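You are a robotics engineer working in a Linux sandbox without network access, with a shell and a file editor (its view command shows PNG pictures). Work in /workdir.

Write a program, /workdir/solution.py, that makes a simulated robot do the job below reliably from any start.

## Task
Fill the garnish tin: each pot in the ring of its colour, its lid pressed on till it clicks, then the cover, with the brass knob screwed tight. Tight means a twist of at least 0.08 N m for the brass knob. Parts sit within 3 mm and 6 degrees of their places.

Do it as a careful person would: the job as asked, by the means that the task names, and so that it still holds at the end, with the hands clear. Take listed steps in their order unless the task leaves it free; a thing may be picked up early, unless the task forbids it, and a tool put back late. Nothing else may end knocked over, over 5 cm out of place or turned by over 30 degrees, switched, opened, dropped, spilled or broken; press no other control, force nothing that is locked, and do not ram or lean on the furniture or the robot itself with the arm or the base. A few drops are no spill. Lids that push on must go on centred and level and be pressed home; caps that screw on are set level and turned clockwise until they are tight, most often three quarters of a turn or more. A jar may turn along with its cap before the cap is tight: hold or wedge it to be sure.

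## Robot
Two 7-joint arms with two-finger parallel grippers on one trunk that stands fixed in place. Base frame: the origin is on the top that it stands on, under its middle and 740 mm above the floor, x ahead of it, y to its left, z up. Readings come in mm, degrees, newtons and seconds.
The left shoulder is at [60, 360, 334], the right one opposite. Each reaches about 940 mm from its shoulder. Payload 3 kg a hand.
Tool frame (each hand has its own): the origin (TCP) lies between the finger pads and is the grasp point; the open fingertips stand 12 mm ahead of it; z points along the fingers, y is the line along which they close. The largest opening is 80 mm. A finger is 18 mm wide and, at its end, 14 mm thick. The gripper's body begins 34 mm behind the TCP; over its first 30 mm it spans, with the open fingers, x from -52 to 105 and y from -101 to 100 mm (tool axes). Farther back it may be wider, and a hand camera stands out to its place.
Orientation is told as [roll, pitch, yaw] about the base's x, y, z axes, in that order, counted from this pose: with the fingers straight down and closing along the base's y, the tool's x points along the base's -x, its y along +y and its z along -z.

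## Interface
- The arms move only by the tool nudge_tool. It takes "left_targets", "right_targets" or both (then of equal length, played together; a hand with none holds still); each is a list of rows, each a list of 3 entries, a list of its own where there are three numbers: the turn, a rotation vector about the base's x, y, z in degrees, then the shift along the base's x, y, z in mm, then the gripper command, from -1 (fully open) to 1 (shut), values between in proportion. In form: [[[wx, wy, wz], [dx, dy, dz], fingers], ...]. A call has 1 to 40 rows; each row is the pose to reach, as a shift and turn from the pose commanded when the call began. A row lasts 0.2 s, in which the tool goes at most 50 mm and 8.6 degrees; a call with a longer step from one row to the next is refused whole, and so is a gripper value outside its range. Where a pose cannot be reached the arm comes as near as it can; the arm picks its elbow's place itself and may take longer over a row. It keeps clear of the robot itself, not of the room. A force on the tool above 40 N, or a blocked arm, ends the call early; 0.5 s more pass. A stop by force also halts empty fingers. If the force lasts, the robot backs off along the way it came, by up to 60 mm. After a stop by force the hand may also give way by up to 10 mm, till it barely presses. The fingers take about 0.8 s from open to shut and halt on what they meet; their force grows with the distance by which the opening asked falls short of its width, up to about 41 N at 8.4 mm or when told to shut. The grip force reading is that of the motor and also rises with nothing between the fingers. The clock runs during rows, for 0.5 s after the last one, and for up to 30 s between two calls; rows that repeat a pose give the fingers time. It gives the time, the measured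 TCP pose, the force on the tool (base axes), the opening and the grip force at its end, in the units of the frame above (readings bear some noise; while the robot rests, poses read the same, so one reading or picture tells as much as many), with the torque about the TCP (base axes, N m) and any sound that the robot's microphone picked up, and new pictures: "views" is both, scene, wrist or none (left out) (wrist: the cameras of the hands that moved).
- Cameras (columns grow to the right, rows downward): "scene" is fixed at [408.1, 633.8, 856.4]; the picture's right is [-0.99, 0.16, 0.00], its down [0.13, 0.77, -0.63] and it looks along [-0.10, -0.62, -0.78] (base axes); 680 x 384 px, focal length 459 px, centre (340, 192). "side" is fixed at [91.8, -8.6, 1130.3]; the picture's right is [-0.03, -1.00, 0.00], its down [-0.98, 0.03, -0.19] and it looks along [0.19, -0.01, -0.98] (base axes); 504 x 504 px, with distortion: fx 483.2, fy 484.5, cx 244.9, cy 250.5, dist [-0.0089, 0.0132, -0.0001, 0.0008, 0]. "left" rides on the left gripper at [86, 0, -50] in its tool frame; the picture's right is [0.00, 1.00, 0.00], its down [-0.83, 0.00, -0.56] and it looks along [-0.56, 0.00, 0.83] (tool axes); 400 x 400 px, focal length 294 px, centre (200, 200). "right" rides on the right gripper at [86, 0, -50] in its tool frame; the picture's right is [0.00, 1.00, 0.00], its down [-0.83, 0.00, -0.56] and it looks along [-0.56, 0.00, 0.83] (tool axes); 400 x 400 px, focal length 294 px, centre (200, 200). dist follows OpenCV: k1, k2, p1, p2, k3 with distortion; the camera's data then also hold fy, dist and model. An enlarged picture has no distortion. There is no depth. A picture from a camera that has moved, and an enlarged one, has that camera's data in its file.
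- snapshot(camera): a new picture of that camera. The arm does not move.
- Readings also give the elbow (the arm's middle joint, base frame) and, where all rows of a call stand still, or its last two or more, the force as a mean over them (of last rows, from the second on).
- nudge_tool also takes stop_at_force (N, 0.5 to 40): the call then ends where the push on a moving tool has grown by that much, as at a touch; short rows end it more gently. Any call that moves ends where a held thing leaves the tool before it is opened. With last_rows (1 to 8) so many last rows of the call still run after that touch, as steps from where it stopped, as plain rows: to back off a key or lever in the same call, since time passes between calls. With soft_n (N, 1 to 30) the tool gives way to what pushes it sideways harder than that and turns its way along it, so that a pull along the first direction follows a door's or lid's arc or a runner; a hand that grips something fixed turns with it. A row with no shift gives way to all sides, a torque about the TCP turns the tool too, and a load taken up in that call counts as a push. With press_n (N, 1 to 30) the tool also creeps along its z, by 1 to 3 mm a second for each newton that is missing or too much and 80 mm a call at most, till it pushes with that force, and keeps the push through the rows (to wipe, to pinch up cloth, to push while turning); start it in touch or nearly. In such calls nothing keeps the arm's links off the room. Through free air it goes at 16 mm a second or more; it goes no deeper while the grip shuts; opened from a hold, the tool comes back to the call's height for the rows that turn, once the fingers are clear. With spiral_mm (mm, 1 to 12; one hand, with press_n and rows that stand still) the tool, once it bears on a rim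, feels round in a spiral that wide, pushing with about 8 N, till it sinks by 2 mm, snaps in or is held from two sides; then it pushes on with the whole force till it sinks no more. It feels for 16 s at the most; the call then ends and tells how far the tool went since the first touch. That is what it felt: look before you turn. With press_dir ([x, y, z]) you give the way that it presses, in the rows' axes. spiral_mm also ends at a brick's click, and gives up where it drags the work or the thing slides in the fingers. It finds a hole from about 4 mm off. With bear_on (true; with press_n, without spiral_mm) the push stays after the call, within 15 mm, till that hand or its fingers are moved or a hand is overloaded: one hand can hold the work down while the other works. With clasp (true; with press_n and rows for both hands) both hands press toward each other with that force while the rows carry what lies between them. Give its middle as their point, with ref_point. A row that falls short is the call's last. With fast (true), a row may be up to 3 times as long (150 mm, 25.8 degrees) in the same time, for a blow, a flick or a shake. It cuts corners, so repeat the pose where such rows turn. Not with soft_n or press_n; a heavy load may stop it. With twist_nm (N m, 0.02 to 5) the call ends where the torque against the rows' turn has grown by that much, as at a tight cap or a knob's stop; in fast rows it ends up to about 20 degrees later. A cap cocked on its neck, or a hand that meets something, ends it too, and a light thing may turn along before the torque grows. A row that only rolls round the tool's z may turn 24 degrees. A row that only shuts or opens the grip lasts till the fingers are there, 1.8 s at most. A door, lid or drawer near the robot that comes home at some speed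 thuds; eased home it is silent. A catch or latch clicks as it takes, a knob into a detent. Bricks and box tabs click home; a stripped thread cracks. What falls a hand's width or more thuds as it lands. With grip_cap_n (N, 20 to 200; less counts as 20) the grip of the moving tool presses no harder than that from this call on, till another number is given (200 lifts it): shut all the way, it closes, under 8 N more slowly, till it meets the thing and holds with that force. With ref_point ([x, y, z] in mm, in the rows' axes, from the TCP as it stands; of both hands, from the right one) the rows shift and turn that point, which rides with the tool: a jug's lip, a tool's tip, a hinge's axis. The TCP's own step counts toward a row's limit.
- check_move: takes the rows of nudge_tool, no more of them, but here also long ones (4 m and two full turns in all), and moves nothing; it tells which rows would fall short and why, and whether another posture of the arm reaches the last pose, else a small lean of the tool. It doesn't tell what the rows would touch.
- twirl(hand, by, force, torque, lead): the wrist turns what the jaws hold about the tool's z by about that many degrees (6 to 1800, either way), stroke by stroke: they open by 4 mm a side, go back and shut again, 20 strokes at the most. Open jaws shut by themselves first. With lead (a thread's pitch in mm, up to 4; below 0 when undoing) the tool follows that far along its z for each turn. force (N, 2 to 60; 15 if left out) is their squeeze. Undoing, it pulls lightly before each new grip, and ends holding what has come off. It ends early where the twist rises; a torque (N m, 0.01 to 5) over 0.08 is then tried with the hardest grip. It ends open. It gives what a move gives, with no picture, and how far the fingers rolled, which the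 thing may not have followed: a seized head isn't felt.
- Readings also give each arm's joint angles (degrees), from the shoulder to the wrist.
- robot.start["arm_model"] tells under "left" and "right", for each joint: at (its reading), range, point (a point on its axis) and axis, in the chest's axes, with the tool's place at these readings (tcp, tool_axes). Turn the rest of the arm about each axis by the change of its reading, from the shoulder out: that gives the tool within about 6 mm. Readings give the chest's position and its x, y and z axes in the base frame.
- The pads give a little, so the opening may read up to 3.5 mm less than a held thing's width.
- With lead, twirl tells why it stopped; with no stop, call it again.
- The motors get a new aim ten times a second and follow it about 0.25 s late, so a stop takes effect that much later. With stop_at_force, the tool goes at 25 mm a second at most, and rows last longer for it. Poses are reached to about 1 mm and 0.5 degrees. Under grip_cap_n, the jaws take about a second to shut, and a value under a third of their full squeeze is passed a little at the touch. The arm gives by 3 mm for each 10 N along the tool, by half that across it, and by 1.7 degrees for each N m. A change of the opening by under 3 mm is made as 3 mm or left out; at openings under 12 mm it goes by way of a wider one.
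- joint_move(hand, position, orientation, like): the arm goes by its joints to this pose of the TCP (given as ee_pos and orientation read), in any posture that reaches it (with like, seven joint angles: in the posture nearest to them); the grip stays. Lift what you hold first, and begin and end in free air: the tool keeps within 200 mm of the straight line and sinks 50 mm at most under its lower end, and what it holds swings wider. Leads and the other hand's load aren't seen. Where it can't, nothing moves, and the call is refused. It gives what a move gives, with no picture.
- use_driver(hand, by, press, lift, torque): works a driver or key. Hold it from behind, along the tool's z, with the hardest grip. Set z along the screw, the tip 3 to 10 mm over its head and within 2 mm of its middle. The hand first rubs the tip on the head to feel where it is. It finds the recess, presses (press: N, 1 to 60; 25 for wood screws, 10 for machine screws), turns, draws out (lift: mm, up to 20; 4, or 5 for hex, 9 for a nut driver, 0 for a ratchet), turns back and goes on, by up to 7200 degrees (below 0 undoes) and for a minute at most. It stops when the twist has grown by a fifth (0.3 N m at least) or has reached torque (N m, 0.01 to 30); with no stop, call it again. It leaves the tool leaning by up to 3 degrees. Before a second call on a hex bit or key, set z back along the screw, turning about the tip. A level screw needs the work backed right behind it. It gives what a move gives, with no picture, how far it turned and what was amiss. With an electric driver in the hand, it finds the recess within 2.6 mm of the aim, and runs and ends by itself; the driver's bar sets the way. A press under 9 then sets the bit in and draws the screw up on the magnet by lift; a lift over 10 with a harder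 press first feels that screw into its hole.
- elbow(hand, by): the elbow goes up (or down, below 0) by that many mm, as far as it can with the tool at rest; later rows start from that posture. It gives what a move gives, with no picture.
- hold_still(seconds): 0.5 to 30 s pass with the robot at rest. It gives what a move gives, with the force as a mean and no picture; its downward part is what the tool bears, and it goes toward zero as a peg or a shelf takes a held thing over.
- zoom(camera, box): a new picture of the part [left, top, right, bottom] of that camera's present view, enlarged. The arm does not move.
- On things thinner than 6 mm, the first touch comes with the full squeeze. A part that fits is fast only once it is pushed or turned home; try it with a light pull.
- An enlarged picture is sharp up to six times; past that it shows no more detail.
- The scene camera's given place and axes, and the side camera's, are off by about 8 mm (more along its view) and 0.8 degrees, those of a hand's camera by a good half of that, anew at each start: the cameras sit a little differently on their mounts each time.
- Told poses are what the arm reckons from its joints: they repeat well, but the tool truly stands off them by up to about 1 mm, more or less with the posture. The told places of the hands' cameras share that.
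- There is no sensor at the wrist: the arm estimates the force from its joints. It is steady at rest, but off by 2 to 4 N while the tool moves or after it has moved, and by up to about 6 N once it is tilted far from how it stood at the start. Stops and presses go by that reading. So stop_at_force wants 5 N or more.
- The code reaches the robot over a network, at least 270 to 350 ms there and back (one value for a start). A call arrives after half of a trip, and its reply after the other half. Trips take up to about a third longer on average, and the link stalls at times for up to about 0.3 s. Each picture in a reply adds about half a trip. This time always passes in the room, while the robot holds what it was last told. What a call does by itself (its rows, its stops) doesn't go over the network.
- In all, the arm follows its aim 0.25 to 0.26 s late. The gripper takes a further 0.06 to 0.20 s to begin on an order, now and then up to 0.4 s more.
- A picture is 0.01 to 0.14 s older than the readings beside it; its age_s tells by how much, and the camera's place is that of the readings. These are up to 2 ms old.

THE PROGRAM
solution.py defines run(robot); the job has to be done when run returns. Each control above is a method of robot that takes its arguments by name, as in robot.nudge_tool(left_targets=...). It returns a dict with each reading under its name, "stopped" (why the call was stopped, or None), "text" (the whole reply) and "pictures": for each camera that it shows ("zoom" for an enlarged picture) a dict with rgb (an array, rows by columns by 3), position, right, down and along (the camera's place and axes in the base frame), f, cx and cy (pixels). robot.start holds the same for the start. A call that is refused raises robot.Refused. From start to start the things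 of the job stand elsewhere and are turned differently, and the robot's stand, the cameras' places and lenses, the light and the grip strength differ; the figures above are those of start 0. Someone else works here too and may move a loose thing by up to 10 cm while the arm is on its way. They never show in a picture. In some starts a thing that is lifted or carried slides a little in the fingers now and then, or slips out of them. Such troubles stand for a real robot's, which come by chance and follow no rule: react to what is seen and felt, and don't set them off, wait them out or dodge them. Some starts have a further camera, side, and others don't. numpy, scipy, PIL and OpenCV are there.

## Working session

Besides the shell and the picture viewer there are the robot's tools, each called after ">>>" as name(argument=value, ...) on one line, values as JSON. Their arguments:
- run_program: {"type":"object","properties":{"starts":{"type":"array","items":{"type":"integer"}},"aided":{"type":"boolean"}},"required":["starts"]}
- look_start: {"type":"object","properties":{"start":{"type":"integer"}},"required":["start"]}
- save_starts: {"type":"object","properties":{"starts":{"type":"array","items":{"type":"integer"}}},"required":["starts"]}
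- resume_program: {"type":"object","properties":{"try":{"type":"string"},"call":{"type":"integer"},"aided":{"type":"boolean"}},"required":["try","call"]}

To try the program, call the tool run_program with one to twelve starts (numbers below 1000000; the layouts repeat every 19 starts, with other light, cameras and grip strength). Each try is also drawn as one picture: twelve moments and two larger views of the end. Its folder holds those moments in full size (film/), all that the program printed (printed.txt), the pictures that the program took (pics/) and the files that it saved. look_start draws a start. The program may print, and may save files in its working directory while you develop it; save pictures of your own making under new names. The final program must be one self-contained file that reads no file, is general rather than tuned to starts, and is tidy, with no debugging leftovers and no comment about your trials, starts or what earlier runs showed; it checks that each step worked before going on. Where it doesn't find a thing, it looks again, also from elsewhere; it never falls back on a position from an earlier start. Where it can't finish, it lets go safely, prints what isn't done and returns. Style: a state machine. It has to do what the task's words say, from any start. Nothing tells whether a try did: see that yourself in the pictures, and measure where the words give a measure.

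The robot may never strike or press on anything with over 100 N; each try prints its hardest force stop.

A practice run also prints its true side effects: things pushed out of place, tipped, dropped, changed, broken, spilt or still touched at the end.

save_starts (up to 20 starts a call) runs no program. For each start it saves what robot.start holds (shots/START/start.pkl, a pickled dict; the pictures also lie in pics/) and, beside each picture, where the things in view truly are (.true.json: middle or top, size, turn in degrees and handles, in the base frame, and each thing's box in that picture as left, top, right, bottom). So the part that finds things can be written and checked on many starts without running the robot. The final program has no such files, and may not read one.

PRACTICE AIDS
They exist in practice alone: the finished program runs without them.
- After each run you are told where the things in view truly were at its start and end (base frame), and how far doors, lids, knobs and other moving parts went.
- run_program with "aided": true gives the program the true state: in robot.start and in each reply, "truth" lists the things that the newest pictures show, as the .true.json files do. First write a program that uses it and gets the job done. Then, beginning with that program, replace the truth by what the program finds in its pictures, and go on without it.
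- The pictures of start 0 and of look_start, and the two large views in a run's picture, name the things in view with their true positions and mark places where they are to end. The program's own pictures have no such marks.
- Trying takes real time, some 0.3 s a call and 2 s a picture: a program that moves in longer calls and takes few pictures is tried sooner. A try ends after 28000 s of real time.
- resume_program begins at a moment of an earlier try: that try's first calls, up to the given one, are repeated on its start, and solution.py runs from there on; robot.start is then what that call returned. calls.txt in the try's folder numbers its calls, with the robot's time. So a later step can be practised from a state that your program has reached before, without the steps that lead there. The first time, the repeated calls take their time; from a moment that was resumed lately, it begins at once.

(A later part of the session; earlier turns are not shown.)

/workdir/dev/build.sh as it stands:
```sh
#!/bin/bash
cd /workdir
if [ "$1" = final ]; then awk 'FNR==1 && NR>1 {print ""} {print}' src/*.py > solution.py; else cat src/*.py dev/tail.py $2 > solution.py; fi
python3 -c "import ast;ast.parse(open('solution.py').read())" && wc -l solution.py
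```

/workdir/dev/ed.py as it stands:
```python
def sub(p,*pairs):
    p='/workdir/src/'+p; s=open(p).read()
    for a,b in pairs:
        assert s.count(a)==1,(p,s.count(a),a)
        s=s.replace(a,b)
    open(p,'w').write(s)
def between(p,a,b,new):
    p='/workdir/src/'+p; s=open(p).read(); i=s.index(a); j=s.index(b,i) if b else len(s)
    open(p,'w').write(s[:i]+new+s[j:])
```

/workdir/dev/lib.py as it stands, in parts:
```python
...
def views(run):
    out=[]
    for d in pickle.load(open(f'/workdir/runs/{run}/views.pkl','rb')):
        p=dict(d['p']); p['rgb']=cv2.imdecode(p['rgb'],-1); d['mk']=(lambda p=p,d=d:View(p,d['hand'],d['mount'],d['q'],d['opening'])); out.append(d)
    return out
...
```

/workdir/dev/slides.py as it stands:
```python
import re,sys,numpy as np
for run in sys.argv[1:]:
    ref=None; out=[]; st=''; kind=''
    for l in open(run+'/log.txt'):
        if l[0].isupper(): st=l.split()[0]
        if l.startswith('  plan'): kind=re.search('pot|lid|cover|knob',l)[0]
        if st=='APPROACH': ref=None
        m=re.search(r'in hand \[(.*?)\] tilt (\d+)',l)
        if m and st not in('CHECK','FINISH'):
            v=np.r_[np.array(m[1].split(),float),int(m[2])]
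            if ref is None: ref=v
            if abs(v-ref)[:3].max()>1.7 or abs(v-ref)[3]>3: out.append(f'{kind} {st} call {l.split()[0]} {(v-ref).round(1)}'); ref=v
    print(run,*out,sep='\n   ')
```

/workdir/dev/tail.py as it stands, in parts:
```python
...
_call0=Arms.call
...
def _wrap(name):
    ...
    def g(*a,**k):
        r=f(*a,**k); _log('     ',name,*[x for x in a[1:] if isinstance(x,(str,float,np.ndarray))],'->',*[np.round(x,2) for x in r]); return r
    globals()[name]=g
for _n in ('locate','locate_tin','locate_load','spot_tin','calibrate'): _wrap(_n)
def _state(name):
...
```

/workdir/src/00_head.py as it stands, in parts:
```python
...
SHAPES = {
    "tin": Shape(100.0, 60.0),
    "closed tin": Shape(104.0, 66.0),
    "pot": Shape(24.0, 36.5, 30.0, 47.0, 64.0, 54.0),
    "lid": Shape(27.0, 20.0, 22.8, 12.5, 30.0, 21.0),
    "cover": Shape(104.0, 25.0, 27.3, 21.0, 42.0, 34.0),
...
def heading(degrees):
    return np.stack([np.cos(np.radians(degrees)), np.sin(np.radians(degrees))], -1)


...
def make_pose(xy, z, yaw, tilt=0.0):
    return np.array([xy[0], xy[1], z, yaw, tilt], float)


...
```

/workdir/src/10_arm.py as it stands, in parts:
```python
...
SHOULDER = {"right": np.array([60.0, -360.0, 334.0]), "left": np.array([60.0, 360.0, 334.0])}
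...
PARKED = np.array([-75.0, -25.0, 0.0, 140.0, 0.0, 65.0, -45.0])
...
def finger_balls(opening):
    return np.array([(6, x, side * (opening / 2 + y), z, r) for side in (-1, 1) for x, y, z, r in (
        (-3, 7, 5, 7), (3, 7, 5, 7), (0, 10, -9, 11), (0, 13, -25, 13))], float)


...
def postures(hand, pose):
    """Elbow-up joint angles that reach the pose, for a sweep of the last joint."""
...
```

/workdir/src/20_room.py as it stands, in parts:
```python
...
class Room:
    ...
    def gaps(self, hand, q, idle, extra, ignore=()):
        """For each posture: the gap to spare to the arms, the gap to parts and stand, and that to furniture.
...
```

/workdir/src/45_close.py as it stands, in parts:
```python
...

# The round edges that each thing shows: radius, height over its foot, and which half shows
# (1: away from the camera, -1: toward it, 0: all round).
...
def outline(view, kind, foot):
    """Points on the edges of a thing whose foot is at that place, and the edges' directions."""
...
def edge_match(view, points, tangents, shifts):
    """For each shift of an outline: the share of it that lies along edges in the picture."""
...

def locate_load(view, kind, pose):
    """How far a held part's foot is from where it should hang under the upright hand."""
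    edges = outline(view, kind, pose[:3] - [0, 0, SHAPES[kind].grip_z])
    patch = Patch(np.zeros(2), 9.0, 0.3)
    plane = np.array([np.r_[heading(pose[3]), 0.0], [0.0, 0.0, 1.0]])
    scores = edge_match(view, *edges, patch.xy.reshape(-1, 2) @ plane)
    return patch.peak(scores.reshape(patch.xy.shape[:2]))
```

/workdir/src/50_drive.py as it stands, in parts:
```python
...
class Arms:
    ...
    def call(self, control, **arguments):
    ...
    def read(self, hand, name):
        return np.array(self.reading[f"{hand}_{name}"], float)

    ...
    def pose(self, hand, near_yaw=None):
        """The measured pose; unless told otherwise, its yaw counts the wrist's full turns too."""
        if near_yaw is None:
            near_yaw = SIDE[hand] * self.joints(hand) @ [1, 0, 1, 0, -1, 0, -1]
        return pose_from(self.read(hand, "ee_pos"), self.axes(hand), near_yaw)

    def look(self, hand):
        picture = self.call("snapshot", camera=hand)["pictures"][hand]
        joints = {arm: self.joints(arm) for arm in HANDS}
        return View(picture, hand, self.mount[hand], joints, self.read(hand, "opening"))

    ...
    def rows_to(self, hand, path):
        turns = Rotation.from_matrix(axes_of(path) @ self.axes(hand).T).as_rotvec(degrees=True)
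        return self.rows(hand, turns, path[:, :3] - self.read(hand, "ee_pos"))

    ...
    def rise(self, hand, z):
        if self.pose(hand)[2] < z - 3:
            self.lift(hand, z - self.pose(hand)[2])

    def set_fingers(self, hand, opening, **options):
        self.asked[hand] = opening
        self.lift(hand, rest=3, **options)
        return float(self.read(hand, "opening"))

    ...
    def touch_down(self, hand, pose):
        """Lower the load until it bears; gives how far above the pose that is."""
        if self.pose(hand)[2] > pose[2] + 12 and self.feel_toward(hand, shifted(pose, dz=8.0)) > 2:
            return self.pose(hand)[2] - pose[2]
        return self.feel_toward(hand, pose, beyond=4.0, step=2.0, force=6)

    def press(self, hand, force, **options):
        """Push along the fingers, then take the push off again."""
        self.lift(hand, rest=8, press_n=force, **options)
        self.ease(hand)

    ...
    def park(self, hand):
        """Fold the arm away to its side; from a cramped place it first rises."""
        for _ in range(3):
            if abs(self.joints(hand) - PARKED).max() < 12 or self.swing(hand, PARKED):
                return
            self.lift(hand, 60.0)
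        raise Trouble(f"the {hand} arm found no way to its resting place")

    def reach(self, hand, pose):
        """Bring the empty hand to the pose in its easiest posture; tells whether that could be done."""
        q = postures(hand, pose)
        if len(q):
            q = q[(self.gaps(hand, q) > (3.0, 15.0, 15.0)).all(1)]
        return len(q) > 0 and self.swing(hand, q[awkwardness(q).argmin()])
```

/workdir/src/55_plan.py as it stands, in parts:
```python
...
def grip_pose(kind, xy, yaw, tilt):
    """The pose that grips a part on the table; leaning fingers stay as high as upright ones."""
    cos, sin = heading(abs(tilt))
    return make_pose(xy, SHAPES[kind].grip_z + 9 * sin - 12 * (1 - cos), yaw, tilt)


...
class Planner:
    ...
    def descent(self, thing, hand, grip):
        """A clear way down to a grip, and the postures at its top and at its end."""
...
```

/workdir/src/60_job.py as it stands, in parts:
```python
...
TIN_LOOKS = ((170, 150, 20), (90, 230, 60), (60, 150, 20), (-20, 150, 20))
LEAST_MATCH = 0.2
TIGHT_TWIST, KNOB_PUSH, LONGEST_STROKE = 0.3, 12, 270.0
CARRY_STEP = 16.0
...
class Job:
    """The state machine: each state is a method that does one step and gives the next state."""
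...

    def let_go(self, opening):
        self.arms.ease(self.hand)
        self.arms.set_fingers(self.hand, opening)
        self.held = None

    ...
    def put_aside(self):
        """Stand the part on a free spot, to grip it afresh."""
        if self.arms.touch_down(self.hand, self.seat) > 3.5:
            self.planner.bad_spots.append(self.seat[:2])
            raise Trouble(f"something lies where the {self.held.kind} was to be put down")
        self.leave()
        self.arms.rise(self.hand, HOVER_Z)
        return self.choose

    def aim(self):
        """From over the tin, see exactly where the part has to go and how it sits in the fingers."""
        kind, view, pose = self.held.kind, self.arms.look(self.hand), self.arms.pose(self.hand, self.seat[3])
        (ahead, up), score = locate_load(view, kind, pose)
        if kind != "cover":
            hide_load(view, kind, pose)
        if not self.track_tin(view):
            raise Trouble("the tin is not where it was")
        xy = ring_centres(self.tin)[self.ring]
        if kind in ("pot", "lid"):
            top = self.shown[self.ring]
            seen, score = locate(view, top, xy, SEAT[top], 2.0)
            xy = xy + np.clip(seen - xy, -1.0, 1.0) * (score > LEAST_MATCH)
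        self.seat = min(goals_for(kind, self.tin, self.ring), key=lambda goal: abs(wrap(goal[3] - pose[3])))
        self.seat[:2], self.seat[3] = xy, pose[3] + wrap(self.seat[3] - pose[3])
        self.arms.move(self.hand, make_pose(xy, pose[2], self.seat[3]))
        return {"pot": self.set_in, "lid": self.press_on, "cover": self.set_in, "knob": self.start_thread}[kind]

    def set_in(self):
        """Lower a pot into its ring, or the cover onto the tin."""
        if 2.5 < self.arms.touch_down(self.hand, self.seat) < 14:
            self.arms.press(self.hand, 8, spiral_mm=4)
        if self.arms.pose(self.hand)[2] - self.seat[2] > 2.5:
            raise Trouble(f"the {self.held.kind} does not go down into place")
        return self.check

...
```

```bash
cd /workdir; python3 - <<'EOF'
exec(open('dev/ed.py').read())
between('45_close.py',"def locate_load(",None,'''def load_slide(view, kind, foot):
    """How far a held part has slid down in the fingers; `foot` is where its foot should be."""
    slides = np.arange(-2.0, 14.0, 0.25)
    scores = edge_match(view, *outline(view, kind, foot), np.outer(slides, [0.0, 0.0, -1.0]))
    return slides[scores.argmax()] if scores.max() > 0.75 * LEAST_MATCH else 0.0

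''')
sub('45_close.py',("# The round edges that each","LEAST_MATCH = 0.2\n# The round edges that each"))
sub('60_job.py',("LEAST_MATCH = 0.2\n",""),
("        (ahead, up), score = locate_load(view, kind, pose)\n",""),
("has to go and how it sits in the fingers.","has to go."),
("""    def let_go(self, opening):""",'''    def height_over(self, pose):
        """How far the held part is above where that pose would put it, allowing for a slide."""
        here = self.arms.pose(self.hand)
        if here[2] - pose[2] < 2.5:
            return here[2] - pose[2]
        foot = here[:3] - [0.0, 0.0, self.plan.descent[2][2]]
        return here[2] - pose[2] - load_slide(self.arms.look(self.hand), self.held.kind, foot)

    def let_go(self, opening):'''),
("""        if self.arms.touch_down(self.hand, self.seat) > 3.5:
""","""        self.arms.touch_down(self.hand, self.seat)
        if self.height_over(self.seat) > 3.5:
"""),
("""        if 2.5 < self.arms.touch_down(self.hand, self.seat) < 14:
            self.arms.press(self.hand, 8, spiral_mm=4)
        if self.arms.pose(self.hand)[2] - self.seat[2] > 2.5:
""","""        self.arms.touch_down(self.hand, self.seat)
        height = self.height_over(self.seat)
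        if 2.5 < height < 14:
            self.arms.press(self.hand, 8, spiral_mm=4)
            height = self.height_over(self.seat)
        if height > 2.5:
"""))
s=open('dev/tail.py').read().replace("'locate_load',","'load_slide',").replace("for x in r]); return r","for x in (r if isinstance(r,tuple) else [r])]); return r"); open('dev/tail.py','w').write(s)
EOF
cat > dev/t32.py <<'EOF'
exec(open('/workdir/dev/lib.py').read())
for run in sys.argv[1:]:
    print(run,*[f"{d['kind'][0]}{load_slide(d['mk'](),d['kind'],d['pose'][:3]-[0,0,SHAPES[d['kind']].grip_z]):.1f}" for d in views(run) if d['state']=='aim'])
EOF
python3 dev/t32.py 019_start{42,46,47,48} 018_start{39,43,48}; dev/build.sh
```

```text
019_start42 p-0.8 p-0.8 p0.5 p-0.2 p0.2 p-0.8 p-0.5 l0.0 l-0.2 l-0.2 l0.0 l0.5 l-0.8 l-0.8 c-0.2 k0.0
019_start46 p1.0 p0.2 p1.2 p0.0 p-0.2 p-0.5 p-0.5 l0.8 l0.8 l-0.5 l0.2 l-0.2 l0.5 l0.5 c-0.2 k0.0
019_start47 p0.0 p0.5 p0.8 p0.2 p-0.5 p0.2 p0.2 l0.2 l-1.0 l0.8 l-0.2 l0.0 l1.0 l0.8 c-0.5 k-2.0
019_start48 p0.5 p1.2 p0.0 p-1.5 p0.5 p0.0 p0.8 l0.2 l-1.2 l0.0 l0.2 l-0.2 l-0.2 l0.5 c-1.8 c-1.5 k0.0
018_start39 p-0.5 p0.2 p0.8 p0.0 p0.0 p1.2 p-1.5 l0.8 l-0.5 l-0.5 l0.0 l-0.2 l0.5 l0.2 c0.8 k0.0
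018_start43 p-1.2 p-0.8 p-0.5 p-0.2 p-0.8 p-0.5 p0.2 l0.5 l0.0 l-0.2 l0.2 l0.5 l0.8 l0.8 c-0.8
018_start48 p0.0 p-0.5 p0.0 p-0.8 p0.0 p1.8 p-0.8 l0.0 l1.0 l0.0 l-0.5 l-0.2 l-0.5 l-0.8 c0.0
1663 solution.py
```

>>> run_program(starts=[40,49,50,51,52,53,54,55,56,57], aided=true)

```text
start 40: the program ran to its end; ended at 1258 s after 559 calls; force stops 0; side effects: none; picture: runs/020_start40/film.png
truly, at the start (base frame, mm): garnish tin middle [391.0, -226.0, 30.0], turned -81.0 degrees; candied fruit pot middle [109.0, -476.0, 18.0], turned -146.0 degrees; pistachio pot middle [611.0, -508.0, 18.0], turned 116.0 degrees; coconut pot middle [392.0, -658.0, 18.0], turned -133.0 degrees; raisin pot middle [344.0, -533.0, 18.0], turned -25.0 degrees; cashew pot middle [490.0, -518.0, 18.0], turned -48.0 degrees; almond pot middle [304.0, -441.0, 18.0], turned 89.0 degrees; rose petal pot middle [395.0, -444.0, 18.0], turned -27.0 degrees; tin cover middle [395.0, 46.0, 18.0], turned -89.0 degrees; pot lid middle [140.0, 43.0, 10.0], turned 8.0 degrees; pot lid middle [204.0, -76.0, 10.0], turned 170.0 degrees; pot lid middle [146.0, -185.0, 10.0], turned -158.0 degrees; pot lid middle [219.0, -433.0, 10.0], turned 164.0 degrees; pot lid middle [38.0, -161.0, 10.0], turned -135.0 degrees; pot lid middle [487.0, -417.0, 10.0], turned -167.0 degrees; pot lid middle [256.0, -559.0, 10.0], turned -168.0 degrees
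truly, at the end (base frame, mm): garnish tin middle [394.0, -229.0, 30.0], turned -81.0 degrees; candied fruit pot middle [393.0, -228.0, 22.0], turned -62.0 degrees; pistachio pot middle [404.0, -294.0, 22.0], turned -9.0 degrees; coconut pot middle [456.0, -253.0, 22.0], turned 85.0 degrees; raisin pot middle [445.0, -188.0, 22.0], turned 103.0 degrees; cashew pot middle [384.0, -164.0, 22.0], turned -87.0 degrees; almond pot middle [333.0, -205.0, 22.0], turned -50.0 degrees; rose petal pot middle [343.0, -270.0, 22.0], turned -108.0 degrees; tin cover middle [393.0, -229.0, 68.0], turned -139.0 degrees; pot lid middle [393.0, -228.0, 44.0], turned -43.0 degrees; pot lid middle [333.0, -205.0, 44.0], turned -180.0 degrees; pot lid middle [384.0, -164.0, 44.0], turned -136.0 degrees; pot lid middle [456.0, -253.0, 44.0], turned -171.0 degrees; pot lid middle [343.0, -270.0, 44.0], turned -96.0 degrees; pot lid middle [445.0, -188.0, 44.0], turned -140.0 degrees; pot lid middle [404.0, -294.0, 44.0], turned 157.0 degrees
The tin is filled, covered and screwed tight.

start 49: the program ran to its end; ended at 1188 s after 581 calls; force stops 0; side effects: none; picture: runs/020_start49/film.png
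truly, at the start (base frame, mm): garnish tin middle [411.0, -39.0, 30.0], turned -83.0 degrees; candied fruit pot middle [648.0, -286.0, 18.0], turned 165.0 degrees; pistachio pot middle [392.0, -332.0, 18.0], turned -77.0 degrees; coconut pot middle [395.0, -234.0, 18.0], turned 17.0 degrees; raisin pot middle [511.0, -293.0, 18.0], turned -54.0 degrees; cashew pot middle [372.0, -445.0, 18.0], turned 75.0 degrees; almond pot middle [485.0, -197.0, 18.0], turned -74.0 degrees; rose petal pot middle [303.0, -213.0, 18.0], turned -165.0 degrees; tin cover middle [363.0, 258.0, 18.0], turned -84.0 degrees; pot lid middle [183.0, 249.0, 10.0], turned 44.0 degrees; pot lid middle [125.0, 148.0, 10.0], turned 39.0 degrees; pot lid middle [220.0, 75.0, 10.0], turned 87.0 degrees; pot lid middle [230.0, -103.0, 10.0], turned 92.0 degrees; pot lid middle [104.0, -81.0, 10.0], turned -61.0 degrees; pot lid middle [186.0, -229.0, 10.0], turned 64.0 degrees; pot lid middle [264.0, -371.0, 10.0], turned 125.0 degrees
truly, at the end (base frame, mm): garnish tin middle [413.0, -37.0, 30.0], turned -83.0 degrees; candied fruit pot middle [413.0, -37.0, 22.0], turned 111.0 degrees; pistachio pot middle [421.0, -102.0, 22.0], turned -40.0 degrees; coconut pot middle [474.0, -63.0, 22.0], turned -141.0 degrees; raisin pot middle [466.0, 3.0, 22.0], turned -18.0 degrees; cashew pot middle [405.0, 29.0, 22.0], turned -144.0 degrees; almond pot middle [351.0, -10.0, 22.0], turned -82.0 degrees; rose petal pot middle [360.0, -77.0, 22.0], turned 129.0 degrees; tin cover middle [413.0, -36.0, 68.0], turned -114.0 degrees; pot lid middle [421.0, -102.0, 44.0], turned -11.0 degrees; pot lid middle [351.0, -10.0, 44.0], turned -16.0 degrees; pot lid middle [466.0, 3.0, 44.0], turned 94.0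 degrees; pot lid middle [405.0, 29.0, 44.0], turned 161.0 degrees; pot lid middle [360.0, -77.0, 44.0], turned 39.0 degrees; pot lid middle [413.0, -37.0, 44.0], turned 87.0 degrees; pot lid middle [474.0, -63.0, 44.0], turned 74.0 degrees
Trouble: the lid is not where it was.
The tin is filled, covered and screwed tight.

start 50: the program ran to its end; ended at 948 s after 447 calls; force stops 0; side effects: none; picture: runs/020_start50/film.png
truly, at the start (base frame, mm): garnish tin middle [338.0, 87.0, 30.0], turned -83.0 degrees; candied fruit pot middle [307.0, -88.0, 18.0], turned -178.0 degrees; pistachio pot middle [378.0, -66.0, 18.0], turned 92.0 degrees; coconut pot middle [161.0, 74.0, 18.0], turned -71.0 degrees; raisin pot middle [502.0, -180.0, 18.0], turned 45.0 degrees; cashew pot middle [268.0, -374.0, 18.0], turned 0.0 degrees; almond pot middle [304.0, -274.0, 18.0], turned -163.0 degrees; rose petal pot middle [261.0, -176.0, 18.0], turned 87.0 degrees; tin cover middle [416.0, 372.0, 18.0], turned -88.0 degrees; pot lid middle [234.0, 330.0, 10.0], turned -13.0 degrees; pot lid middle [190.0, 247.0, 10.0], turned -92.0 degrees; pot lid middle [192.0, 473.0, 10.0], turned -59.0 degrees; pot lid middle [120.0, -1.0, 10.0], turned 3.0 degrees; pot lid middle [101.0, 217.0, 10.0], turned 158.0 degrees; pot lid middle [235.0, -78.0, 10.0], turned 2.0 degrees; pot lid middle [84.0, -193.0, 10.0], turned -61.0 degrees
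truly, at the end (base frame, mm): garnish tin middle [338.0, 88.0, 30.0], turned -83.0 degrees; candied fruit pot middle [339.0, 88.0, 22.0], turned -170.0 degrees; pistachio pot middle [347.0, -47.0, 24.0], turned 42.0 degrees; coconut pot middle [398.0, 63.0, 22.0], turned -94.0 degrees; raisin pot middle [390.0, 128.0, 22.0], turned -8.0 degrees; cashew pot middle [329.0, 154.0, 22.0], turned -8.0 degrees; almond pot middle [277.0, 113.0, 22.0], turned -141.0 degrees; rose petal pot middle [286.0, 48.0, 22.0], turned 80.0 degrees; tin cover middle [416.0, 372.0, 18.0], turned -88.0 degrees; pot lid middle [234.0, 330.0, 10.0], turned -13.0 degrees; pot lid middle [190.0, 247.0, 10.0], turned -92.0 degrees; pot lid middle [192.0, 473.0, 10.0], turned -59.0 degrees; pot lid middle [120.0, -1.0, 10.0], turned 3.0 degrees; pot lid middle [101.0, 217.0, 10.0], turned 158.0 degrees; pot lid middle [235.0, -78.0, 10.0], turned 2.0 degrees; pot lid middle [84.0, -193.0, 10.0], turned -61.0 degrees
Trouble: the left hand did not arrive (stopped in row 13 (left hand): the held thing left the tool; the commanded pose is now the measured one).
No pot is to be seen; looking again.
No pot is to be seen; looking again.
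No pot is to be seen; looking again.
No pot is to be seen; looking again.
No pot is to be seen; looking again.
No pot is to be seen; looking again.
Not done: 1 pot, 7 lid, 1 cover, 1 knob, tightening the knob.

start 51: the program ran to its end; ended at 1228 s after 547 calls; force stops 0; side effects: none; picture: runs/020_start51/film.png
truly, at the start (base frame, mm): garnish tin middle [366.0, 55.0, 30.0], turned -90.0 degrees; candied fruit pot middle [587.0, -335.0, 18.0], turned -55.0 degrees; pistachio pot middle [199.0, -92.0, 18.0], turned -113.0 degrees; coconut pot middle [371.0, -94.0, 18.0], turned -69.0 degrees; raisin pot middle [636.0, -195.0, 18.0], turned -131.0 degrees; cashew pot middle [366.0, -175.0, 18.0], turned 163.0 degrees; almond pot middle [351.0, -356.0, 18.0], turned -30.0 degrees; rose petal pot middle [458.0, -121.0, 18.0], turned 109.0 degrees; tin cover middle [391.0, 359.0, 18.0], turned 3.0 degrees; pot lid middle [212.0, 331.0, 10.0], turned -170.0 degrees; pot lid middle [236.0, 224.0, 10.0], turned 90.0 degrees; pot lid middle [71.0, 210.0, 10.0], turned 135.0 degrees; pot lid middle [187.0, 92.0, 10.0], turned -41.0 degrees; pot lid middle [74.0, -77.0, 10.0], turned -107.0 degrees; pot lid middle [216.0, -186.0, 10.0], turned -75.0 degrees; pot lid middle [238.0, -308.0, 10.0], turned 122.0 degrees
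truly, at the end (base frame, mm): garnish tin middle [374.0, 54.0, 30.0], turned -93.0 degrees; candied fruit pot middle [374.0, 54.0, 22.0], turned -89.0 degrees; pistachio pot middle [370.0, -11.0, 22.0], turned -146.0 degrees; coconut pot middle [429.0, 19.0, 22.0], turned -161.0 degrees; raisin pot middle [433.0, 84.0, 22.0], turned -163.0 degrees; cashew pot middle [378.0, 120.0, 22.0], turned 69.0 degrees; almond pot middle [319.0, 90.0, 22.0], turned -4.0 degrees; rose petal pot middle [315.0, 24.0, 22.0], turned -114.0 degrees; tin cover middle [375.0, 55.0, 68.0], turned -46.0 degrees; pot lid middle [315.0, 24.0, 44.0], turned 102.0 degrees; pot lid middle [374.0, 54.0, 44.0], turned 56.0 degrees; pot lid middle [429.0, 19.0, 44.0], turned -122.0 degrees; pot lid middle [378.0, 120.0, 44.0], turned -103.0 degrees; pot lid middle [370.0, -11.0, 44.0], turned -36.0 degrees; pot lid middle [433.0, 84.0, 44.0], turned -48.0 degrees; pot lid middle [319.0, 90.0, 44.0], turned 117.0 degrees
The tin is filled, covered and screwed tight.

start 52: the program ran to its end; ended at 1346 s after 651 calls; force stops 0; side effects: none; picture: runs/020_start52/film.png
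truly, at the start (base frame, mm): garnish tin middle [408.0, -16.0, 30.0], turned -97.0 degrees; candied fruit pot middle [95.0, -28.0, 18.0], turned 1.0 degrees; pistachio pot middle [282.0, -372.0, 18.0], turned 150.0 degrees; coconut pot middle [372.0, -196.0, 18.0], turned 102.0 degrees; raisin pot middle [538.0, -276.0, 18.0], turned -103.0 degrees; cashew pot middle [383.0, -341.0, 18.0], turned -55.0 degrees; almond pot middle [559.0, -380.0, 18.0], turned -97.0 degrees; rose petal pot middle [402.0, -443.0, 18.0], turned -31.0 degrees; tin cover middle [342.0, 270.0, 18.0], turned -87.0 degrees; pot lid middle [56.0, 96.0, 10.0], turned 84.0 degrees; pot lid middle [208.0, 79.0, 10.0], turned -33.0 degrees; pot lid middle [147.0, 261.0, 10.0], turned 64.0 degrees; pot lid middle [234.0, -50.0, 10.0], turned 98.0 degrees; pot lid middle [150.0, -155.0, 10.0], turned -14.0 degrees; pot lid middle [248.0, -178.0, 10.0], turned 80.0 degrees; pot lid middle [234.0, -274.0, 10.0], turned -123.0 degrees
truly, at the end (base frame, mm): garnish tin middle [412.0, -19.0, 30.0], turned -97.0 degrees; candied fruit pot middle [412.0, -19.0, 22.0], turned 159.0 degrees; pistachio pot middle [404.0, -85.0, 22.0], turned -157.0 degrees; coconut pot middle [464.0, -58.0, 22.0], turned -40.0 degrees; raisin pot middle [473.0, 7.0, 22.0], turned -141.0 degrees; cashew pot middle [420.0, 46.0, 22.0], turned 58.0 degrees; almond pot middle [359.0, 20.0, 22.0], turned -120.0 degrees; rose petal pot middle [350.0, -45.0, 22.0], turned 66.0 degrees; tin cover middle [412.0, -19.0, 68.0], turned -88.0 degrees; pot lid middle [404.0, -85.0, 44.0], turned -62.0 degrees; pot lid middle [412.0, -19.0, 44.0], turned -53.0 degrees; pot lid middle [464.0, -58.0, 44.0], turned 11.0 degrees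; pot lid middle [420.0, 46.0, 44.0], turned 152.0 degrees; pot lid middle [350.0, -45.0, 44.0], turned 39.0 degrees; pot lid middle [359.0, 20.0, 44.0], turned 72.0 degrees; pot lid middle [473.0, 7.0, 44.0], turned 50.0 degrees
Trouble: the lid is not where it was.
Trouble: the knob is not down on the cover.
The tin is filled, covered and screwed tight.

start 53: the program ran to its end; ended at 1143 s after 542 calls; force stops 0; side effects: none; picture: runs/020_start53/film.png
truly, at the start (base frame, mm): garnish tin middle [384.0, 93.0, 30.0], turned -94.0 degrees; candied fruit pot middle [350.0, -95.0, 18.0], turned -83.0 degrees; pistachio pot middle [233.0, -318.0, 18.0], turned -80.0 degrees; coconut pot middle [246.0, -188.0, 18.0], turned -122.0 degrees; raisin pot middle [466.0, -155.0, 18.0], turned 94.0 degrees; cashew pot middle [541.0, -240.0, 18.0], turned 149.0 degrees; almond pot middle [324.0, -174.0, 18.0], turned 172.0 degrees; rose petal pot middle [429.0, -332.0, 18.0], turned -23.0 degrees; tin cover middle [380.0, 322.0, 18.0], turned -90.0 degrees; pot lid middle [219.0, 385.0, 10.0], turned 77.0 degrees; pot lid middle [124.0, 55.0, 10.0], turned 68.0 degrees; pot lid middle [219.0, 273.0, 10.0], turned -71.0 degrees; pot lid middle [50.0, 213.0, 10.0], turned 116.0 degrees; pot lid middle [223.0, 93.0, 10.0], turned 56.0 degrees; pot lid middle [158.0, -75.0, 10.0], turned 12.0 degrees; pot lid middle [44.0, -187.0, 10.0], turned -60.0 degrees
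truly, at the end (base frame, mm): garnish tin middle [387.0, 92.0, 30.0], turned -94.0 degrees; candied fruit pot middle [387.0, 92.0, 22.0], turned -88.0 degrees; pistachio pot middle [382.0, 27.0, 22.0], turned -175.0 degrees; coconut pot middle [441.0, 55.0, 22.0], turned -21.0 degrees; raisin pot middle [447.0, 121.0, 22.0], turned -30.0 degrees; cashew pot middle [392.0, 157.0, 22.0], turned 100.0 degrees; almond pot middle [333.0, 129.0, 22.0], turned 166.0 degrees; rose petal pot middle [328.0, 63.0, 22.0], turned 4.0 degrees; tin cover middle [387.0, 93.0, 68.0], turned -116.0 degrees; pot lid middle [441.0, 55.0, 44.0], turned -41.0 degrees; pot lid middle [392.0, 157.0, 44.0], turned 124.0 degrees; pot lid middle [333.0, 129.0, 44.0], turned -59.0 degrees; pot lid middle [382.0, 27.0, 44.0], turned 70.0 degrees; pot lid middle [387.0, 92.0, 44.0], turned 53.0 degrees; pot lid middle [447.0, 121.0, 44.0], turned 112.0 degrees; pot lid middle [328.0, 63.0, 44.0], turned 58.0 degrees
The tin is filled, covered and screwed tight.

start 54: the program ran to its end; ended at 1161 s after 572 calls; force stops 0; side effects: none; picture: runs/020_start54/film.png
truly, at the start (base frame, mm): garnish tin middle [372.0, -30.0, 30.0], turned -86.0 degrees; candied fruit pot middle [567.0, -393.0, 18.0], turned 6.0 degrees; pistachio pot middle [501.0, -181.0, 18.0], turned 88.0 degrees; coconut pot middle [422.0, -236.0, 18.0], turned -102.0 degrees; raisin pot middle [448.0, -372.0, 18.0], turned 3.0 degrees; cashew pot middle [221.0, -310.0, 18.0], turned 109.0 degrees; almond pot middle [147.0, -217.0, 18.0], turned -14.0 degrees; rose petal pot middle [333.0, -282.0, 18.0], turned 53.0 degrees; tin cover middle [409.0, 244.0, 18.0], turned -88.0 degrees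; pot lid middle [215.0, 297.0, 10.0], turned 176.0 degrees; pot lid middle [73.0, 225.0, 10.0], turned 43.0 degrees; pot lid middle [85.0, -94.0, 10.0], turned 127.0 degrees; pot lid middle [248.0, 121.0, 10.0], turned 180.0 degrees; pot lid middle [204.0, -69.0, 10.0], turned 117.0 degrees; pot lid middle [162.0, 55.0, 10.0], turned 148.0 degrees; pot lid middle [237.0, -400.0, 10.0], turned 16.0 degrees
truly, at the end (base frame, mm): garnish tin middle [374.0, -32.0, 30.0], turned -86.0 degrees; candied fruit pot middle [375.0, -32.0, 22.0], turned -78.0 degrees; pistachio pot middle [380.0, -98.0, 22.0], turned 18.0 degrees; coconut pot middle [434.0, -61.0, 22.0], turned -21.0 degrees; raisin pot middle [430.0, 5.0, 22.0], turned -51.0 degrees; cashew pot middle [369.0, 34.0, 22.0], turned 98.0 degrees; almond pot middle [316.0, -3.0, 22.0], turned -7.0 degrees; rose petal pot middle [320.0, -70.0, 22.0], turned 133.0 degrees; tin cover middle [376.0, -32.0, 68.0], turned -112.0 degrees; pot lid middle [320.0, -70.0, 44.0], turned -179.0 degrees; pot lid middle [434.0, -61.0, 44.0], turned -25.0 degrees; pot lid middle [316.0, -3.0, 44.0], turned 147.0 degrees; pot lid middle [375.0, -32.0, 44.0], turned 155.0 degrees; pot lid middle [430.0, 5.0, 44.0], turned 137.0 degrees; pot lid middle [369.0, 34.0, 44.0], turned 137.0 degrees; pot lid middle [380.0, -98.0, 44.0], turned 23.0 degrees
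The tin is filled, covered and screwed tight.

start 55: the program ran to its end; ended at 1304 s after 616 calls; force stops 0; side effects: none; picture: runs/020_start55/film.png
truly, at the start (base frame, mm): garnish tin middle [399.0, -47.0, 30.0], turned -91.0 degrees; candied fruit pot middle [166.0, -249.0, 18.0], turned 145.0 degrees; pistachio pot middle [183.0, -394.0, 18.0], turned -65.0 degrees; coconut pot middle [475.0, -209.0, 18.0], turned -85.0 degrees; raisin pot middle [494.0, -283.0, 18.0], turned 56.0 degrees; cashew pot middle [538.0, -374.0, 18.0], turned -14.0 degrees; almond pot middle [619.0, -365.0, 18.0], turned -172.0 degrees; rose petal pot middle [370.0, -286.0, 18.0], turned 100.0 degrees; tin cover middle [420.0, 194.0, 18.0], turned -89.0 degrees; pot lid middle [221.0, 282.0, 10.0], turned 148.0 degrees; pot lid middle [125.0, 1.0, 10.0], turned -57.0 degrees; pot lid middle [125.0, -134.0, 10.0], turned 29.0 degrees; pot lid middle [260.0, 137.0, 10.0], turned -149.0 degrees; pot lid middle [236.0, -151.0, 10.0], turned 89.0 degrees; pot lid middle [287.0, -302.0, 10.0], turned 69.0 degrees; pot lid middle [438.0, -389.0, 10.0], turned -36.0 degrees
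truly, at the end (base frame, mm): garnish tin middle [401.0, -45.0, 30.0], turned -92.0 degrees; candied fruit pot middle [401.0, -45.0, 22.0], turned 158.0 degrees; pistachio pot middle [399.0, -111.0, 22.0], turned -65.0 degrees; coconut pot middle [458.0, -80.0, 22.0], turned -164.0 degrees; raisin pot middle [458.0, -14.0, 22.0], turned -6.0 degrees; cashew pot middle [403.0, 21.0, 22.0], turned -76.0 degrees; almond pot middle [344.0, -11.0, 22.0], turned -96.0 degrees; rose petal pot middle [343.0, -77.0, 22.0], turned 143.0 degrees; tin cover middle [402.0, -44.0, 68.0], turned -126.0 degrees; pot lid middle [399.0, -111.0, 44.0], turned 73.0 degrees; pot lid middle [458.0, -80.0, 44.0], turned -103.0 degrees; pot lid middle [343.0, -77.0, 44.0], turned 117.0 degrees; pot lid middle [403.0, 21.0, 44.0], turned 150.0 degrees; pot lid middle [344.0, -11.0, 44.0], turned 88.0 degrees; pot lid middle [458.0, -14.0, 44.0], turned 67.0 degrees; pot lid middle [401.0, -45.0, 44.0], turned 8.0 degrees
Trouble: the left hand did not arrive (stopped in row 4 (left hand): the held thing left the tool; the commanded pose is now the measured one).
The tin is filled, covered and screwed tight.

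start 56: the program ran to its end; ended at 1352 s after 630 calls; force stops 0; side effects: none; picture: runs/020_start56/film.png
truly, at the start (base frame, mm): garnish tin middle [404.0, -38.0, 30.0], turned -87.0 degrees; candied fruit pot middle [292.0, -219.0, 18.0], turned -1.0 degrees; pistachio pot middle [631.0, -327.0, 18.0], turned 98.0 degrees; coconut pot middle [475.0, -202.0, 18.0], turned 36.0 degrees; raisin pot middle [300.0, -381.0, 18.0], turned 124.0 degrees; cashew pot middle [363.0, -238.0, 18.0], turned -166.0 degrees; almond pot middle [469.0, -284.0, 18.0], turned 1.0 degrees; rose petal pot middle [193.0, -166.0, 18.0], turned 51.0 degrees; tin cover middle [419.0, 215.0, 18.0], turned -88.0 degrees; pot lid middle [251.0, 214.0, 10.0], turned -60.0 degrees; pot lid middle [77.0, 86.0, 10.0], turned 174.0 degrees; pot lid middle [231.0, 11.0, 10.0], turned 93.0 degrees; pot lid middle [101.0, 223.0, 10.0], turned -98.0 degrees; pot lid middle [12.0, -178.0, 10.0], turned -85.0 degrees; pot lid middle [100.0, -106.0, 10.0], turned 123.0 degrees; pot lid middle [406.0, -367.0, 10.0], turned 94.0 degrees
truly, at the end (base frame, mm): garnish tin middle [406.0, -37.0, 30.0], turned -87.0 degrees; candied fruit pot middle [405.0, -37.0, 22.0], turned -43.0 degrees; pistachio pot middle [409.0, -103.0, 22.0], turned 71.0 degrees; coconut pot middle [465.0, -67.0, 22.0], turned -66.0 degrees; raisin pot middle [462.0, -2.0, 22.0], turned -154.0 degrees; cashew pot middle [403.0, 28.0, 22.0], turned 170.0 degrees; almond pot middle [348.0, -7.0, 22.0], turned -27.0 degrees; rose petal pot middle [351.0, -73.0, 22.0], turned -98.0 degrees; tin cover middle [406.0, -35.0, 68.0], turned -179.0 degrees; pot lid middle [405.0, -37.0,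 44.0], turned -88.0 degrees; pot lid middle [351.0, -73.0, 44.0], turned 161.0 degrees; pot lid middle [462.0, -2.0, 44.0], turned 96.0 degrees; pot lid middle [409.0, -103.0, 44.0], turned -137.0 degrees; pot lid middle [465.0, -67.0, 44.0], turned 69.0 degrees; pot lid middle [403.0, 28.0, 44.0], turned -157.0 degrees; pot lid middle [348.0, -7.0, 44.0], turned 115.0 degrees
Trouble: the left hand did not arrive (stopped in row 13 (left hand): the held thing left the tool; the commanded pose is now the measured one).
Trouble: the right hand did not arrive (stopped in row 11 (right hand): the held thing left the tool; the commanded pose is now the measured one).
The tin is filled, covered and screwed tight.

start 57: the program ran to its end; ended at 1222 s after 489 calls; force stops 0; side effects: none; picture: runs/020_start57/film.png
truly, at the start (base frame, mm): garnish tin middle [370.0, -24.0, 30.0], turned -84.0 degrees; candied fruit pot middle [200.0, -331.0, 18.0], turned 74.0 degrees; pistachio pot middle [180.0, -202.0, 18.0], turned -16.0 degrees; coconut pot middle [593.0, -320.0, 18.0], turned 115.0 degrees; raisin pot middle [426.0, -200.0, 18.0], turned -10.0 degrees; cashew pot middle [399.0, -459.0, 18.0], turned 53.0 degrees; almond pot middle [291.0, -342.0, 18.0], turned 64.0 degrees; rose petal pot middle [71.0, -230.0, 18.0], turned -11.0 degrees; tin cover middle [416.0, 239.0, 18.0], turned -91.0 degrees; pot lid middle [222.0, 328.0, 10.0], turned -170.0 degrees; pot lid middle [256.0, 141.0, 10.0], turned -117.0 degrees; pot lid middle [97.0, 184.0, 10.0], turned 48.0 degrees; pot lid middle [197.0, 36.0, 10.0], turned -116.0 degrees; pot lid middle [149.0, -71.0, 10.0], turned -149.0 degrees; pot lid middle [327.0, -190.0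, 10.0], turned 84.0 degrees; pot lid middle [245.0, -426.0, 10.0], turned -108.0 degrees
truly, at the end (base frame, mm): garnish tin middle [370.0, -24.0, 30.0], turned -84.0 degrees; candied fruit pot middle [371.0, -24.0, 22.0], turned 110.0 degrees; pistachio pot middle [376.0, -90.0, 22.0], turned 51.0 degrees; coconut pot middle [431.0, -52.0, 22.0], turned 30.0 degrees; raisin pot middle [424.0, 15.0, 22.0], turned -46.0 degrees; cashew pot middle [365.0, 41.0, 22.0], turned 14.0 degrees; almond pot middle [310.0, 3.0, 22.0], turned 40.0 degrees; rose petal pot middle [71.0, -230.0, 18.0], turned -11.0 degrees; tin cover middle [416.0, 239.0, 18.0], turned -91.0 degrees; pot lid middle [222.0, 328.0, 10.0], turned -170.0 degrees; pot lid middle [256.0, 141.0, 10.0], turned -117.0 degrees; pot lid middle [97.0, 184.0, 10.0], turned 48.0 degrees; pot lid middle [197.0, 36.0, 10.0], turned -116.0 degrees; pot lid middle [149.0, -71.0, 10.0], turned -149.0 degrees; pot lid middle [327.0, -190.0, 10.0], turned 84.0 degrees; pot lid middle [245.0, -426.0, 10.0], turned -108.0 degrees
No pot is within reach; looking again.
No pot is within reach; looking again.
No pot is within reach; looking again.
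No pot is within reach; looking again.
No pot is within reach; looking again.
No pot is within reach; looking again.
Not done: 1 pot, 7 lid, 1 cover, 1 knob, tightening the knob.
```

```bash
cd /workdir; for s in 50 55 56; do grep -B2 "^TROUBLE" runs/020_start$s/log.txt | grep -v "^--\|^TROUBLE\|^CARRY" | cut -c1-170 | sed 's/F \[.*q \[[^]]*\]//'; done; python3 dev/slides.py runs/020_start* | grep -v "PRESS_ON\|^runs"; grep -B4 "^TROUBLE the knob" runs/020_start52/log.txt | cut -c1-150; tail -6 runs/020_start52/log.txt | cut -c1-150;  grep -A6 "plan pink" runs/020_start57/log.txt | grep -v "nudge\|APPROACH\|CHOOSE\|^--" | cut -c1-200 | head -20
```

```text
      truth new pistachio pot [358. -47.  26.] -158.0
    170 nudge l  t348 [ 365.2  -25.4  110.7 -160.9    0. ]  in hand [-13.9  17.8  84.8] tilt 86 ['head p
      truth new candied fruit pot [220. -69.  18.] 175.0
    90 nudge l  t204 [221.3 -50.2  84.  -14.8  -0.1]  in hand [ -3.4 -18.3  66.1] tilt 0 ['stopped in row 
      truth new raisin pot [ 324. -240.   18.] 100.0
    191 nudge l  t402 [ 320.  -260.    79.4  -90.1  -11.9]  in hand [32.2  3.6 56. ] tilt 1 ['stopped in ro
      truth new pot lid [ 422. -296.   10.] 114.0
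    337 nudge r  t700 [ 419.6 -289.4   72.2    0.1   11.9]  in hand [-15.2  -6.4  60.4] tilt 0 ['stopped in r
   pot RECOVER call 171 [-10.2  -3.7   1.9   4. ]
   pot CARRY call 253 [ 0.1 -0.3  2.4  0. ]
   pot CARRY call 109 [-0.2  0.   2.9  1. ]
   pot SET_IN call 235 [ 0.8 -0.2  1.9  0. ]
    588 nudge r  t1230 [411.7 -18.8 134.6 229.3  -0.1] F [-1.  1.  0.] Mz 0.09 op 39.0 q [ -10   17   52  138  -25   33 -168]  
    589 view 119 
      locate cover [410.17 -19.78] 50.0 12.0 -> [409.66 -20.5 ] 0.3
      locate knob [409.66 -20.5 ] 76.0 8.0 -> [411.42 -18.79] 0.35
TROUBLE the knob is not down on the cover
    650 view 139 
      locate cover [412.94 -18.99] 50.0 12.0 -> [413.09 -19.5 ] 0.42
      locate knob [413.09 -19.5 ] 76.0 8.0 -> [413.26 -19.55] 0.37
FINISH [1697s]
    651 nudge l  t1346 [413.  -19.  250.3  19.6  -0.5] F [-1. -0.  1.] Mz 0.16 op 39.0 q [ 47   1   0 131  -1  48  67]  
END 1698
  plan pink pot left grip [  70. -230.   33.  225.  -24.] hover [  69. -200.] to [ 230. -150.   33.  270.  -24.] aside ring 4
    242 joint r  t513 [256.4 -31.9 136.8 102.3  13.7] F [-1.  1. -0.] Mz 0.1 op 54.0 q [ 40  -1  22 152 -12  40 -31]  
    243 joint r  t516 [ 453.  -603.3  402.7   -2.6  -11.3] F [-0.  2. -1.] Mz -0.06 op 54.0 q [-30 -25  -2 137  -2  54 -28]  
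    244 joint r  t518 [ 166.1 -758.3  360.6  -29.8    0. ] F [-0.  0. -2.] Mz 0.07 op 54.0 q [-73 -25  -2 140  -1  65 -44]  
    246 joint l  t524 [550.8 194.4 476.5 -84.   -0.7] F [-2.  0. -1.] Mz -0.08 op 64.0 q [-18 -24  33 125   7  54 -71]  
  plan pink pot left grip [  72. -230.   33.  270.  -24.] hover [  72. -230.] to [ 230. -150.   33.  270.  -24.] aside ring 4
    251 joint l  t534 [ 259.5 -175.7  142.7  -87.1  -14.7] F [-1.  1. -1.] Mz -0.04 op 64.0 q [ 45  19  22 133 -22  16  -2]  
    252 joint l  t536 [  72.4 -230.   109.8  -89.9  -24.1] F [ 0. -1. -2.] Mz -0.01 op 64.0 q [ 74  25   8 131 -42   0  33]  
    253 view 60 
      locate pot [  72.06 -230.12] 0.0 14.0 -> [  71.36 -230.33] 0.49
  plan pink pot right grip [  71. -230.   32.   75.   54.] hover [  71. -230.] to [ 410. -430.   32.    0.   54.] aside ring 4
    255 joint l  t547 [ 430.5 -208.9  376.8  -73.1  -38.8] F [-0.  1. -2.] Mz -0.12 op 64.0 q [ 46   7  10 119 -34  11   4]  
    256 joint l  t551 [560.6 542.  422.8 -24.1  -4.1] F [-2.  1. -0.] Mz -0.02 op 64.0 q [-21 -17   5 131 -28  45 -25]  
    257 joint l  t553 [166.8 757.7 360.5  30.2  -0.4] F [-1.  1. -1.] Mz -0.11 op 64.0 q [-72 -25  -3 140  -1  65 -44]  
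    259 joint r  t558 [ 446.3 -442.8  376.7    5.8   -5.4] F [-1.  0. -2.] Mz -0.07 op 64.0 q [-24 -30   6 142  14  67 -29]  
  plan pink pot left grip [  73. -231.   32.  240.  -12.] hover [  72. -201.] to [ 230. -150.   32.  270.  -12.] aside ring 4
    263 joint r  t578 [ 428.9 -441.2  361.1    7.4    2.5] F [-1.  2. -1.] Mz 0.05 op 64.0 q [-31 -32  18 144   7  68 -26]  
    264 joint r  t581 [ 167.6 -758.1  360.9  -29.7    0.2] F [-0. -0. -1.] Mz 0.15 op 64.0 q [-72 -25  -2 140  -1  65 -44]  
    266 joint l  t587 [409.5 170.7 425.8 -62.7  -2.4] F [-2.  2. -2.] Mz -0.01 op 64.0 q [  9 -32  16 135  10  74 -43]  
    267 joint l  t590 [  72.  -200.3  110.  -120.1  -12. ] F [-1.  0. -2.] Mz 0.06 op 64.0 q [ 74  21  14 132   4  17 -38]  
```

```bash
cd /workdir; grep "plan pink\|check row\|REFUSED" runs/020_start57/log.txt | sed -n '1,40p' | grep -A30 "plan pink" | cut -c1-170 | head -24; echo; grep -h -c "REFUSED" runs/020*/log.txt | tr '\n' ' '; grep -h -c "fall short" runs/020*/log.txt | tr '\n' ' '; grep -h "check " runs/020*/log.txt | grep -v "every row" | cut -c1-160 | head -12; grep -h "left the tool'" runs/020_start50/log.txt | head -1 | grep -o "\['he.*"
```

```text
  plan pink pot left grip [  70. -230.   33.  225.  -24.] hover [  69. -200.] to [ 230. -150.   33.  270.  -24.] aside ring 4
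  plan pink pot left grip [  72. -230.   33.  270.  -24.] hover [  72. -230.] to [ 230. -150.   33.  270.  -24.] aside ring 4
  plan pink pot right grip [  71. -230.   32.   75.   54.] hover [  71. -230.] to [ 410. -430.   32.    0.   54.] aside ring 4
  plan pink pot left grip [  73. -231.   32.  240.  -12.] hover [  72. -201.] to [ 230. -150.   32.  270.  -12.] aside ring 4
  plan pink pot left grip [  71. -230.   32.  285.  -12.] hover [  71. -200.] to [ 230. -150.   32.  315.  -12.] aside ring 4
  plan pink pot left grip [  71. -230.   33.   30.   34.] hover [  71. -200.] to [ 230. -150.   33.   45.   34.] aside ring 4
  plan pink pot left grip [  71. -231.   33.   30.   44.] hover [  71. -201.] to [ 230. -150.   33.   45.   44.] aside ring 4
  plan pink pot right grip [  71. -231.   32.   30.   54.] hover [  77. -171.] to [ 410. -430.   32.  -45.   54.] aside ring 4
  plan pink pot left grip [  71. -230.   33.  240.  -34.] hover [  71. -230.] to [ 430. -210.   33.  180.  -34.] aside ring 4

0 0 0 0 0 0 0 0 0 0 0 0 0 0 2 0 2 2 0 9     436 check right hand would fall short: row 1, 2, 3, 4 (row 1: the arm would meet the robot's body; short by 44.0 mm and 0.0 degrees; another posture of the 
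    441 check right hand would fall short: row 1, 2, 3 (row 1: the arm would meet the robot's body; short by 9.0 mm and 0.0 degrees; another posture of the arm 
    91 check left hand would fall short: row 16, 17 (row 16: joint 7 at its end (1 is at the shoulder); short by 4.0 mm and 83.0 degrees; another posture of the
    430 check right hand would fall short: row 4 (row 4: the arm would meet the robot's body; short by 14.0 mm and 0.0 degrees; another posture of the arm reach
    161 check right hand would fall short: row 13, 14 (row 13: joint 7 at its end (1 is at the shoulder); short by 3.0 mm and 35.0 degrees; another posture of t
    241 check right hand would fall short: row 24, 25, 26 (row 24: the arm would meet the robot's body; short by 5.0 mm and 110.0 degrees; another posture of th
    126 check left hand would fall short: row 14, 15, 16, 17 (row 14: joint 7 at its end (1 is at the shoulder); short by 9.0 mm and 106.0 degrees; another post
    249 check left hand would fall short: row 1, 2, 3 (row 1: the arm would meet the robot's body; short by 20.0 mm and 0.0 degrees; another posture of the arm 
    254 check left hand would fall short: row 1, 2, 3, 4 (row 1: the arm would meet the robot's body; short by 26.0 mm and 0.0 degrees; another posture of the a
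    262 check right hand would fall short: row 7, 8, 9, 10, 11, 12, 13, 14, 15, 16, 17, 18, 19 (row 7: the arm would meet the robot's body; short by 26.0 mm and
    269 check left hand would fall short: row 1, 2, 3, 4 (row 1: the arm would meet the robot's body; short by 33.0 mm and 0.0 degrees; another posture of the a
    274 check left hand would fall short: row 1, 2, 3, 4 (row 1: the arm would meet the robot's body; short by 33.0 mm and 0.0 degrees; another posture of the a
['head pan, tilt: [-1.5, 64.2]', 'stopped in row 13 (left hand): the held thing left the tool']
```

```bash
cd /workdir; grep -l "head pan" runs/0{18,19,20}*/log.txt | tr '\n' ' '; cat > dev/x3.py <<'EOF'
import pickle
def run(robot):
    J=Job(robot); A=J.arms; A.call=lambda c,**k:_call0(A,c,**k); _S['t0']=_tm.time()
    A.rise('right',390.); A.rise('left',390.)
    A.park('right'); print(A.reach('left',make_pose((260,-100),260,270)))
    A.set_fingers('left',64.)
    out=[]
    def ask(pose):
        t=A.call('check_move',**A.rows_to('left',pose[None]))['text']
        ok='fall short' not in t or 'another posture of the arm reaches' in t
        out.append((pose,ok,t)); return ok
    for tilt in (-34,-24,-12,0,12,24,34,44,54,62):
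        print(tilt,[y for y in range(0,360,15) if ask(grip_pose('pot',(71,-230),y,tilt))],flush=True)
    R=np.random.default_rng(1)
    while len(out)<1300 and _tm.time()-_S['t0']<900:
        p=make_pose(SHOULDER['right'][:2]+R.uniform(110,215)*heading(R.uniform(-10,140)),R.choice([24,32,32,60,90]),R.uniform(0,360),R.choice([-34,-24,-12,0,12,24,34,44,54]))
        q=postures('left',p)
        if len(q)<8: continue
        g=A.room.gaps('left',q,PARKED,finger_balls(64.))[:,0].max()
        if -45<g<12: ask(p)
    pickle.dump(out,open('out.pkl','wb')); print(len(out),sum(o[1] for o in out))
EOF
dev/build.sh dev dev/x3.py
```

```text
runs/020_start50/log.txt 1684 solution.py
```

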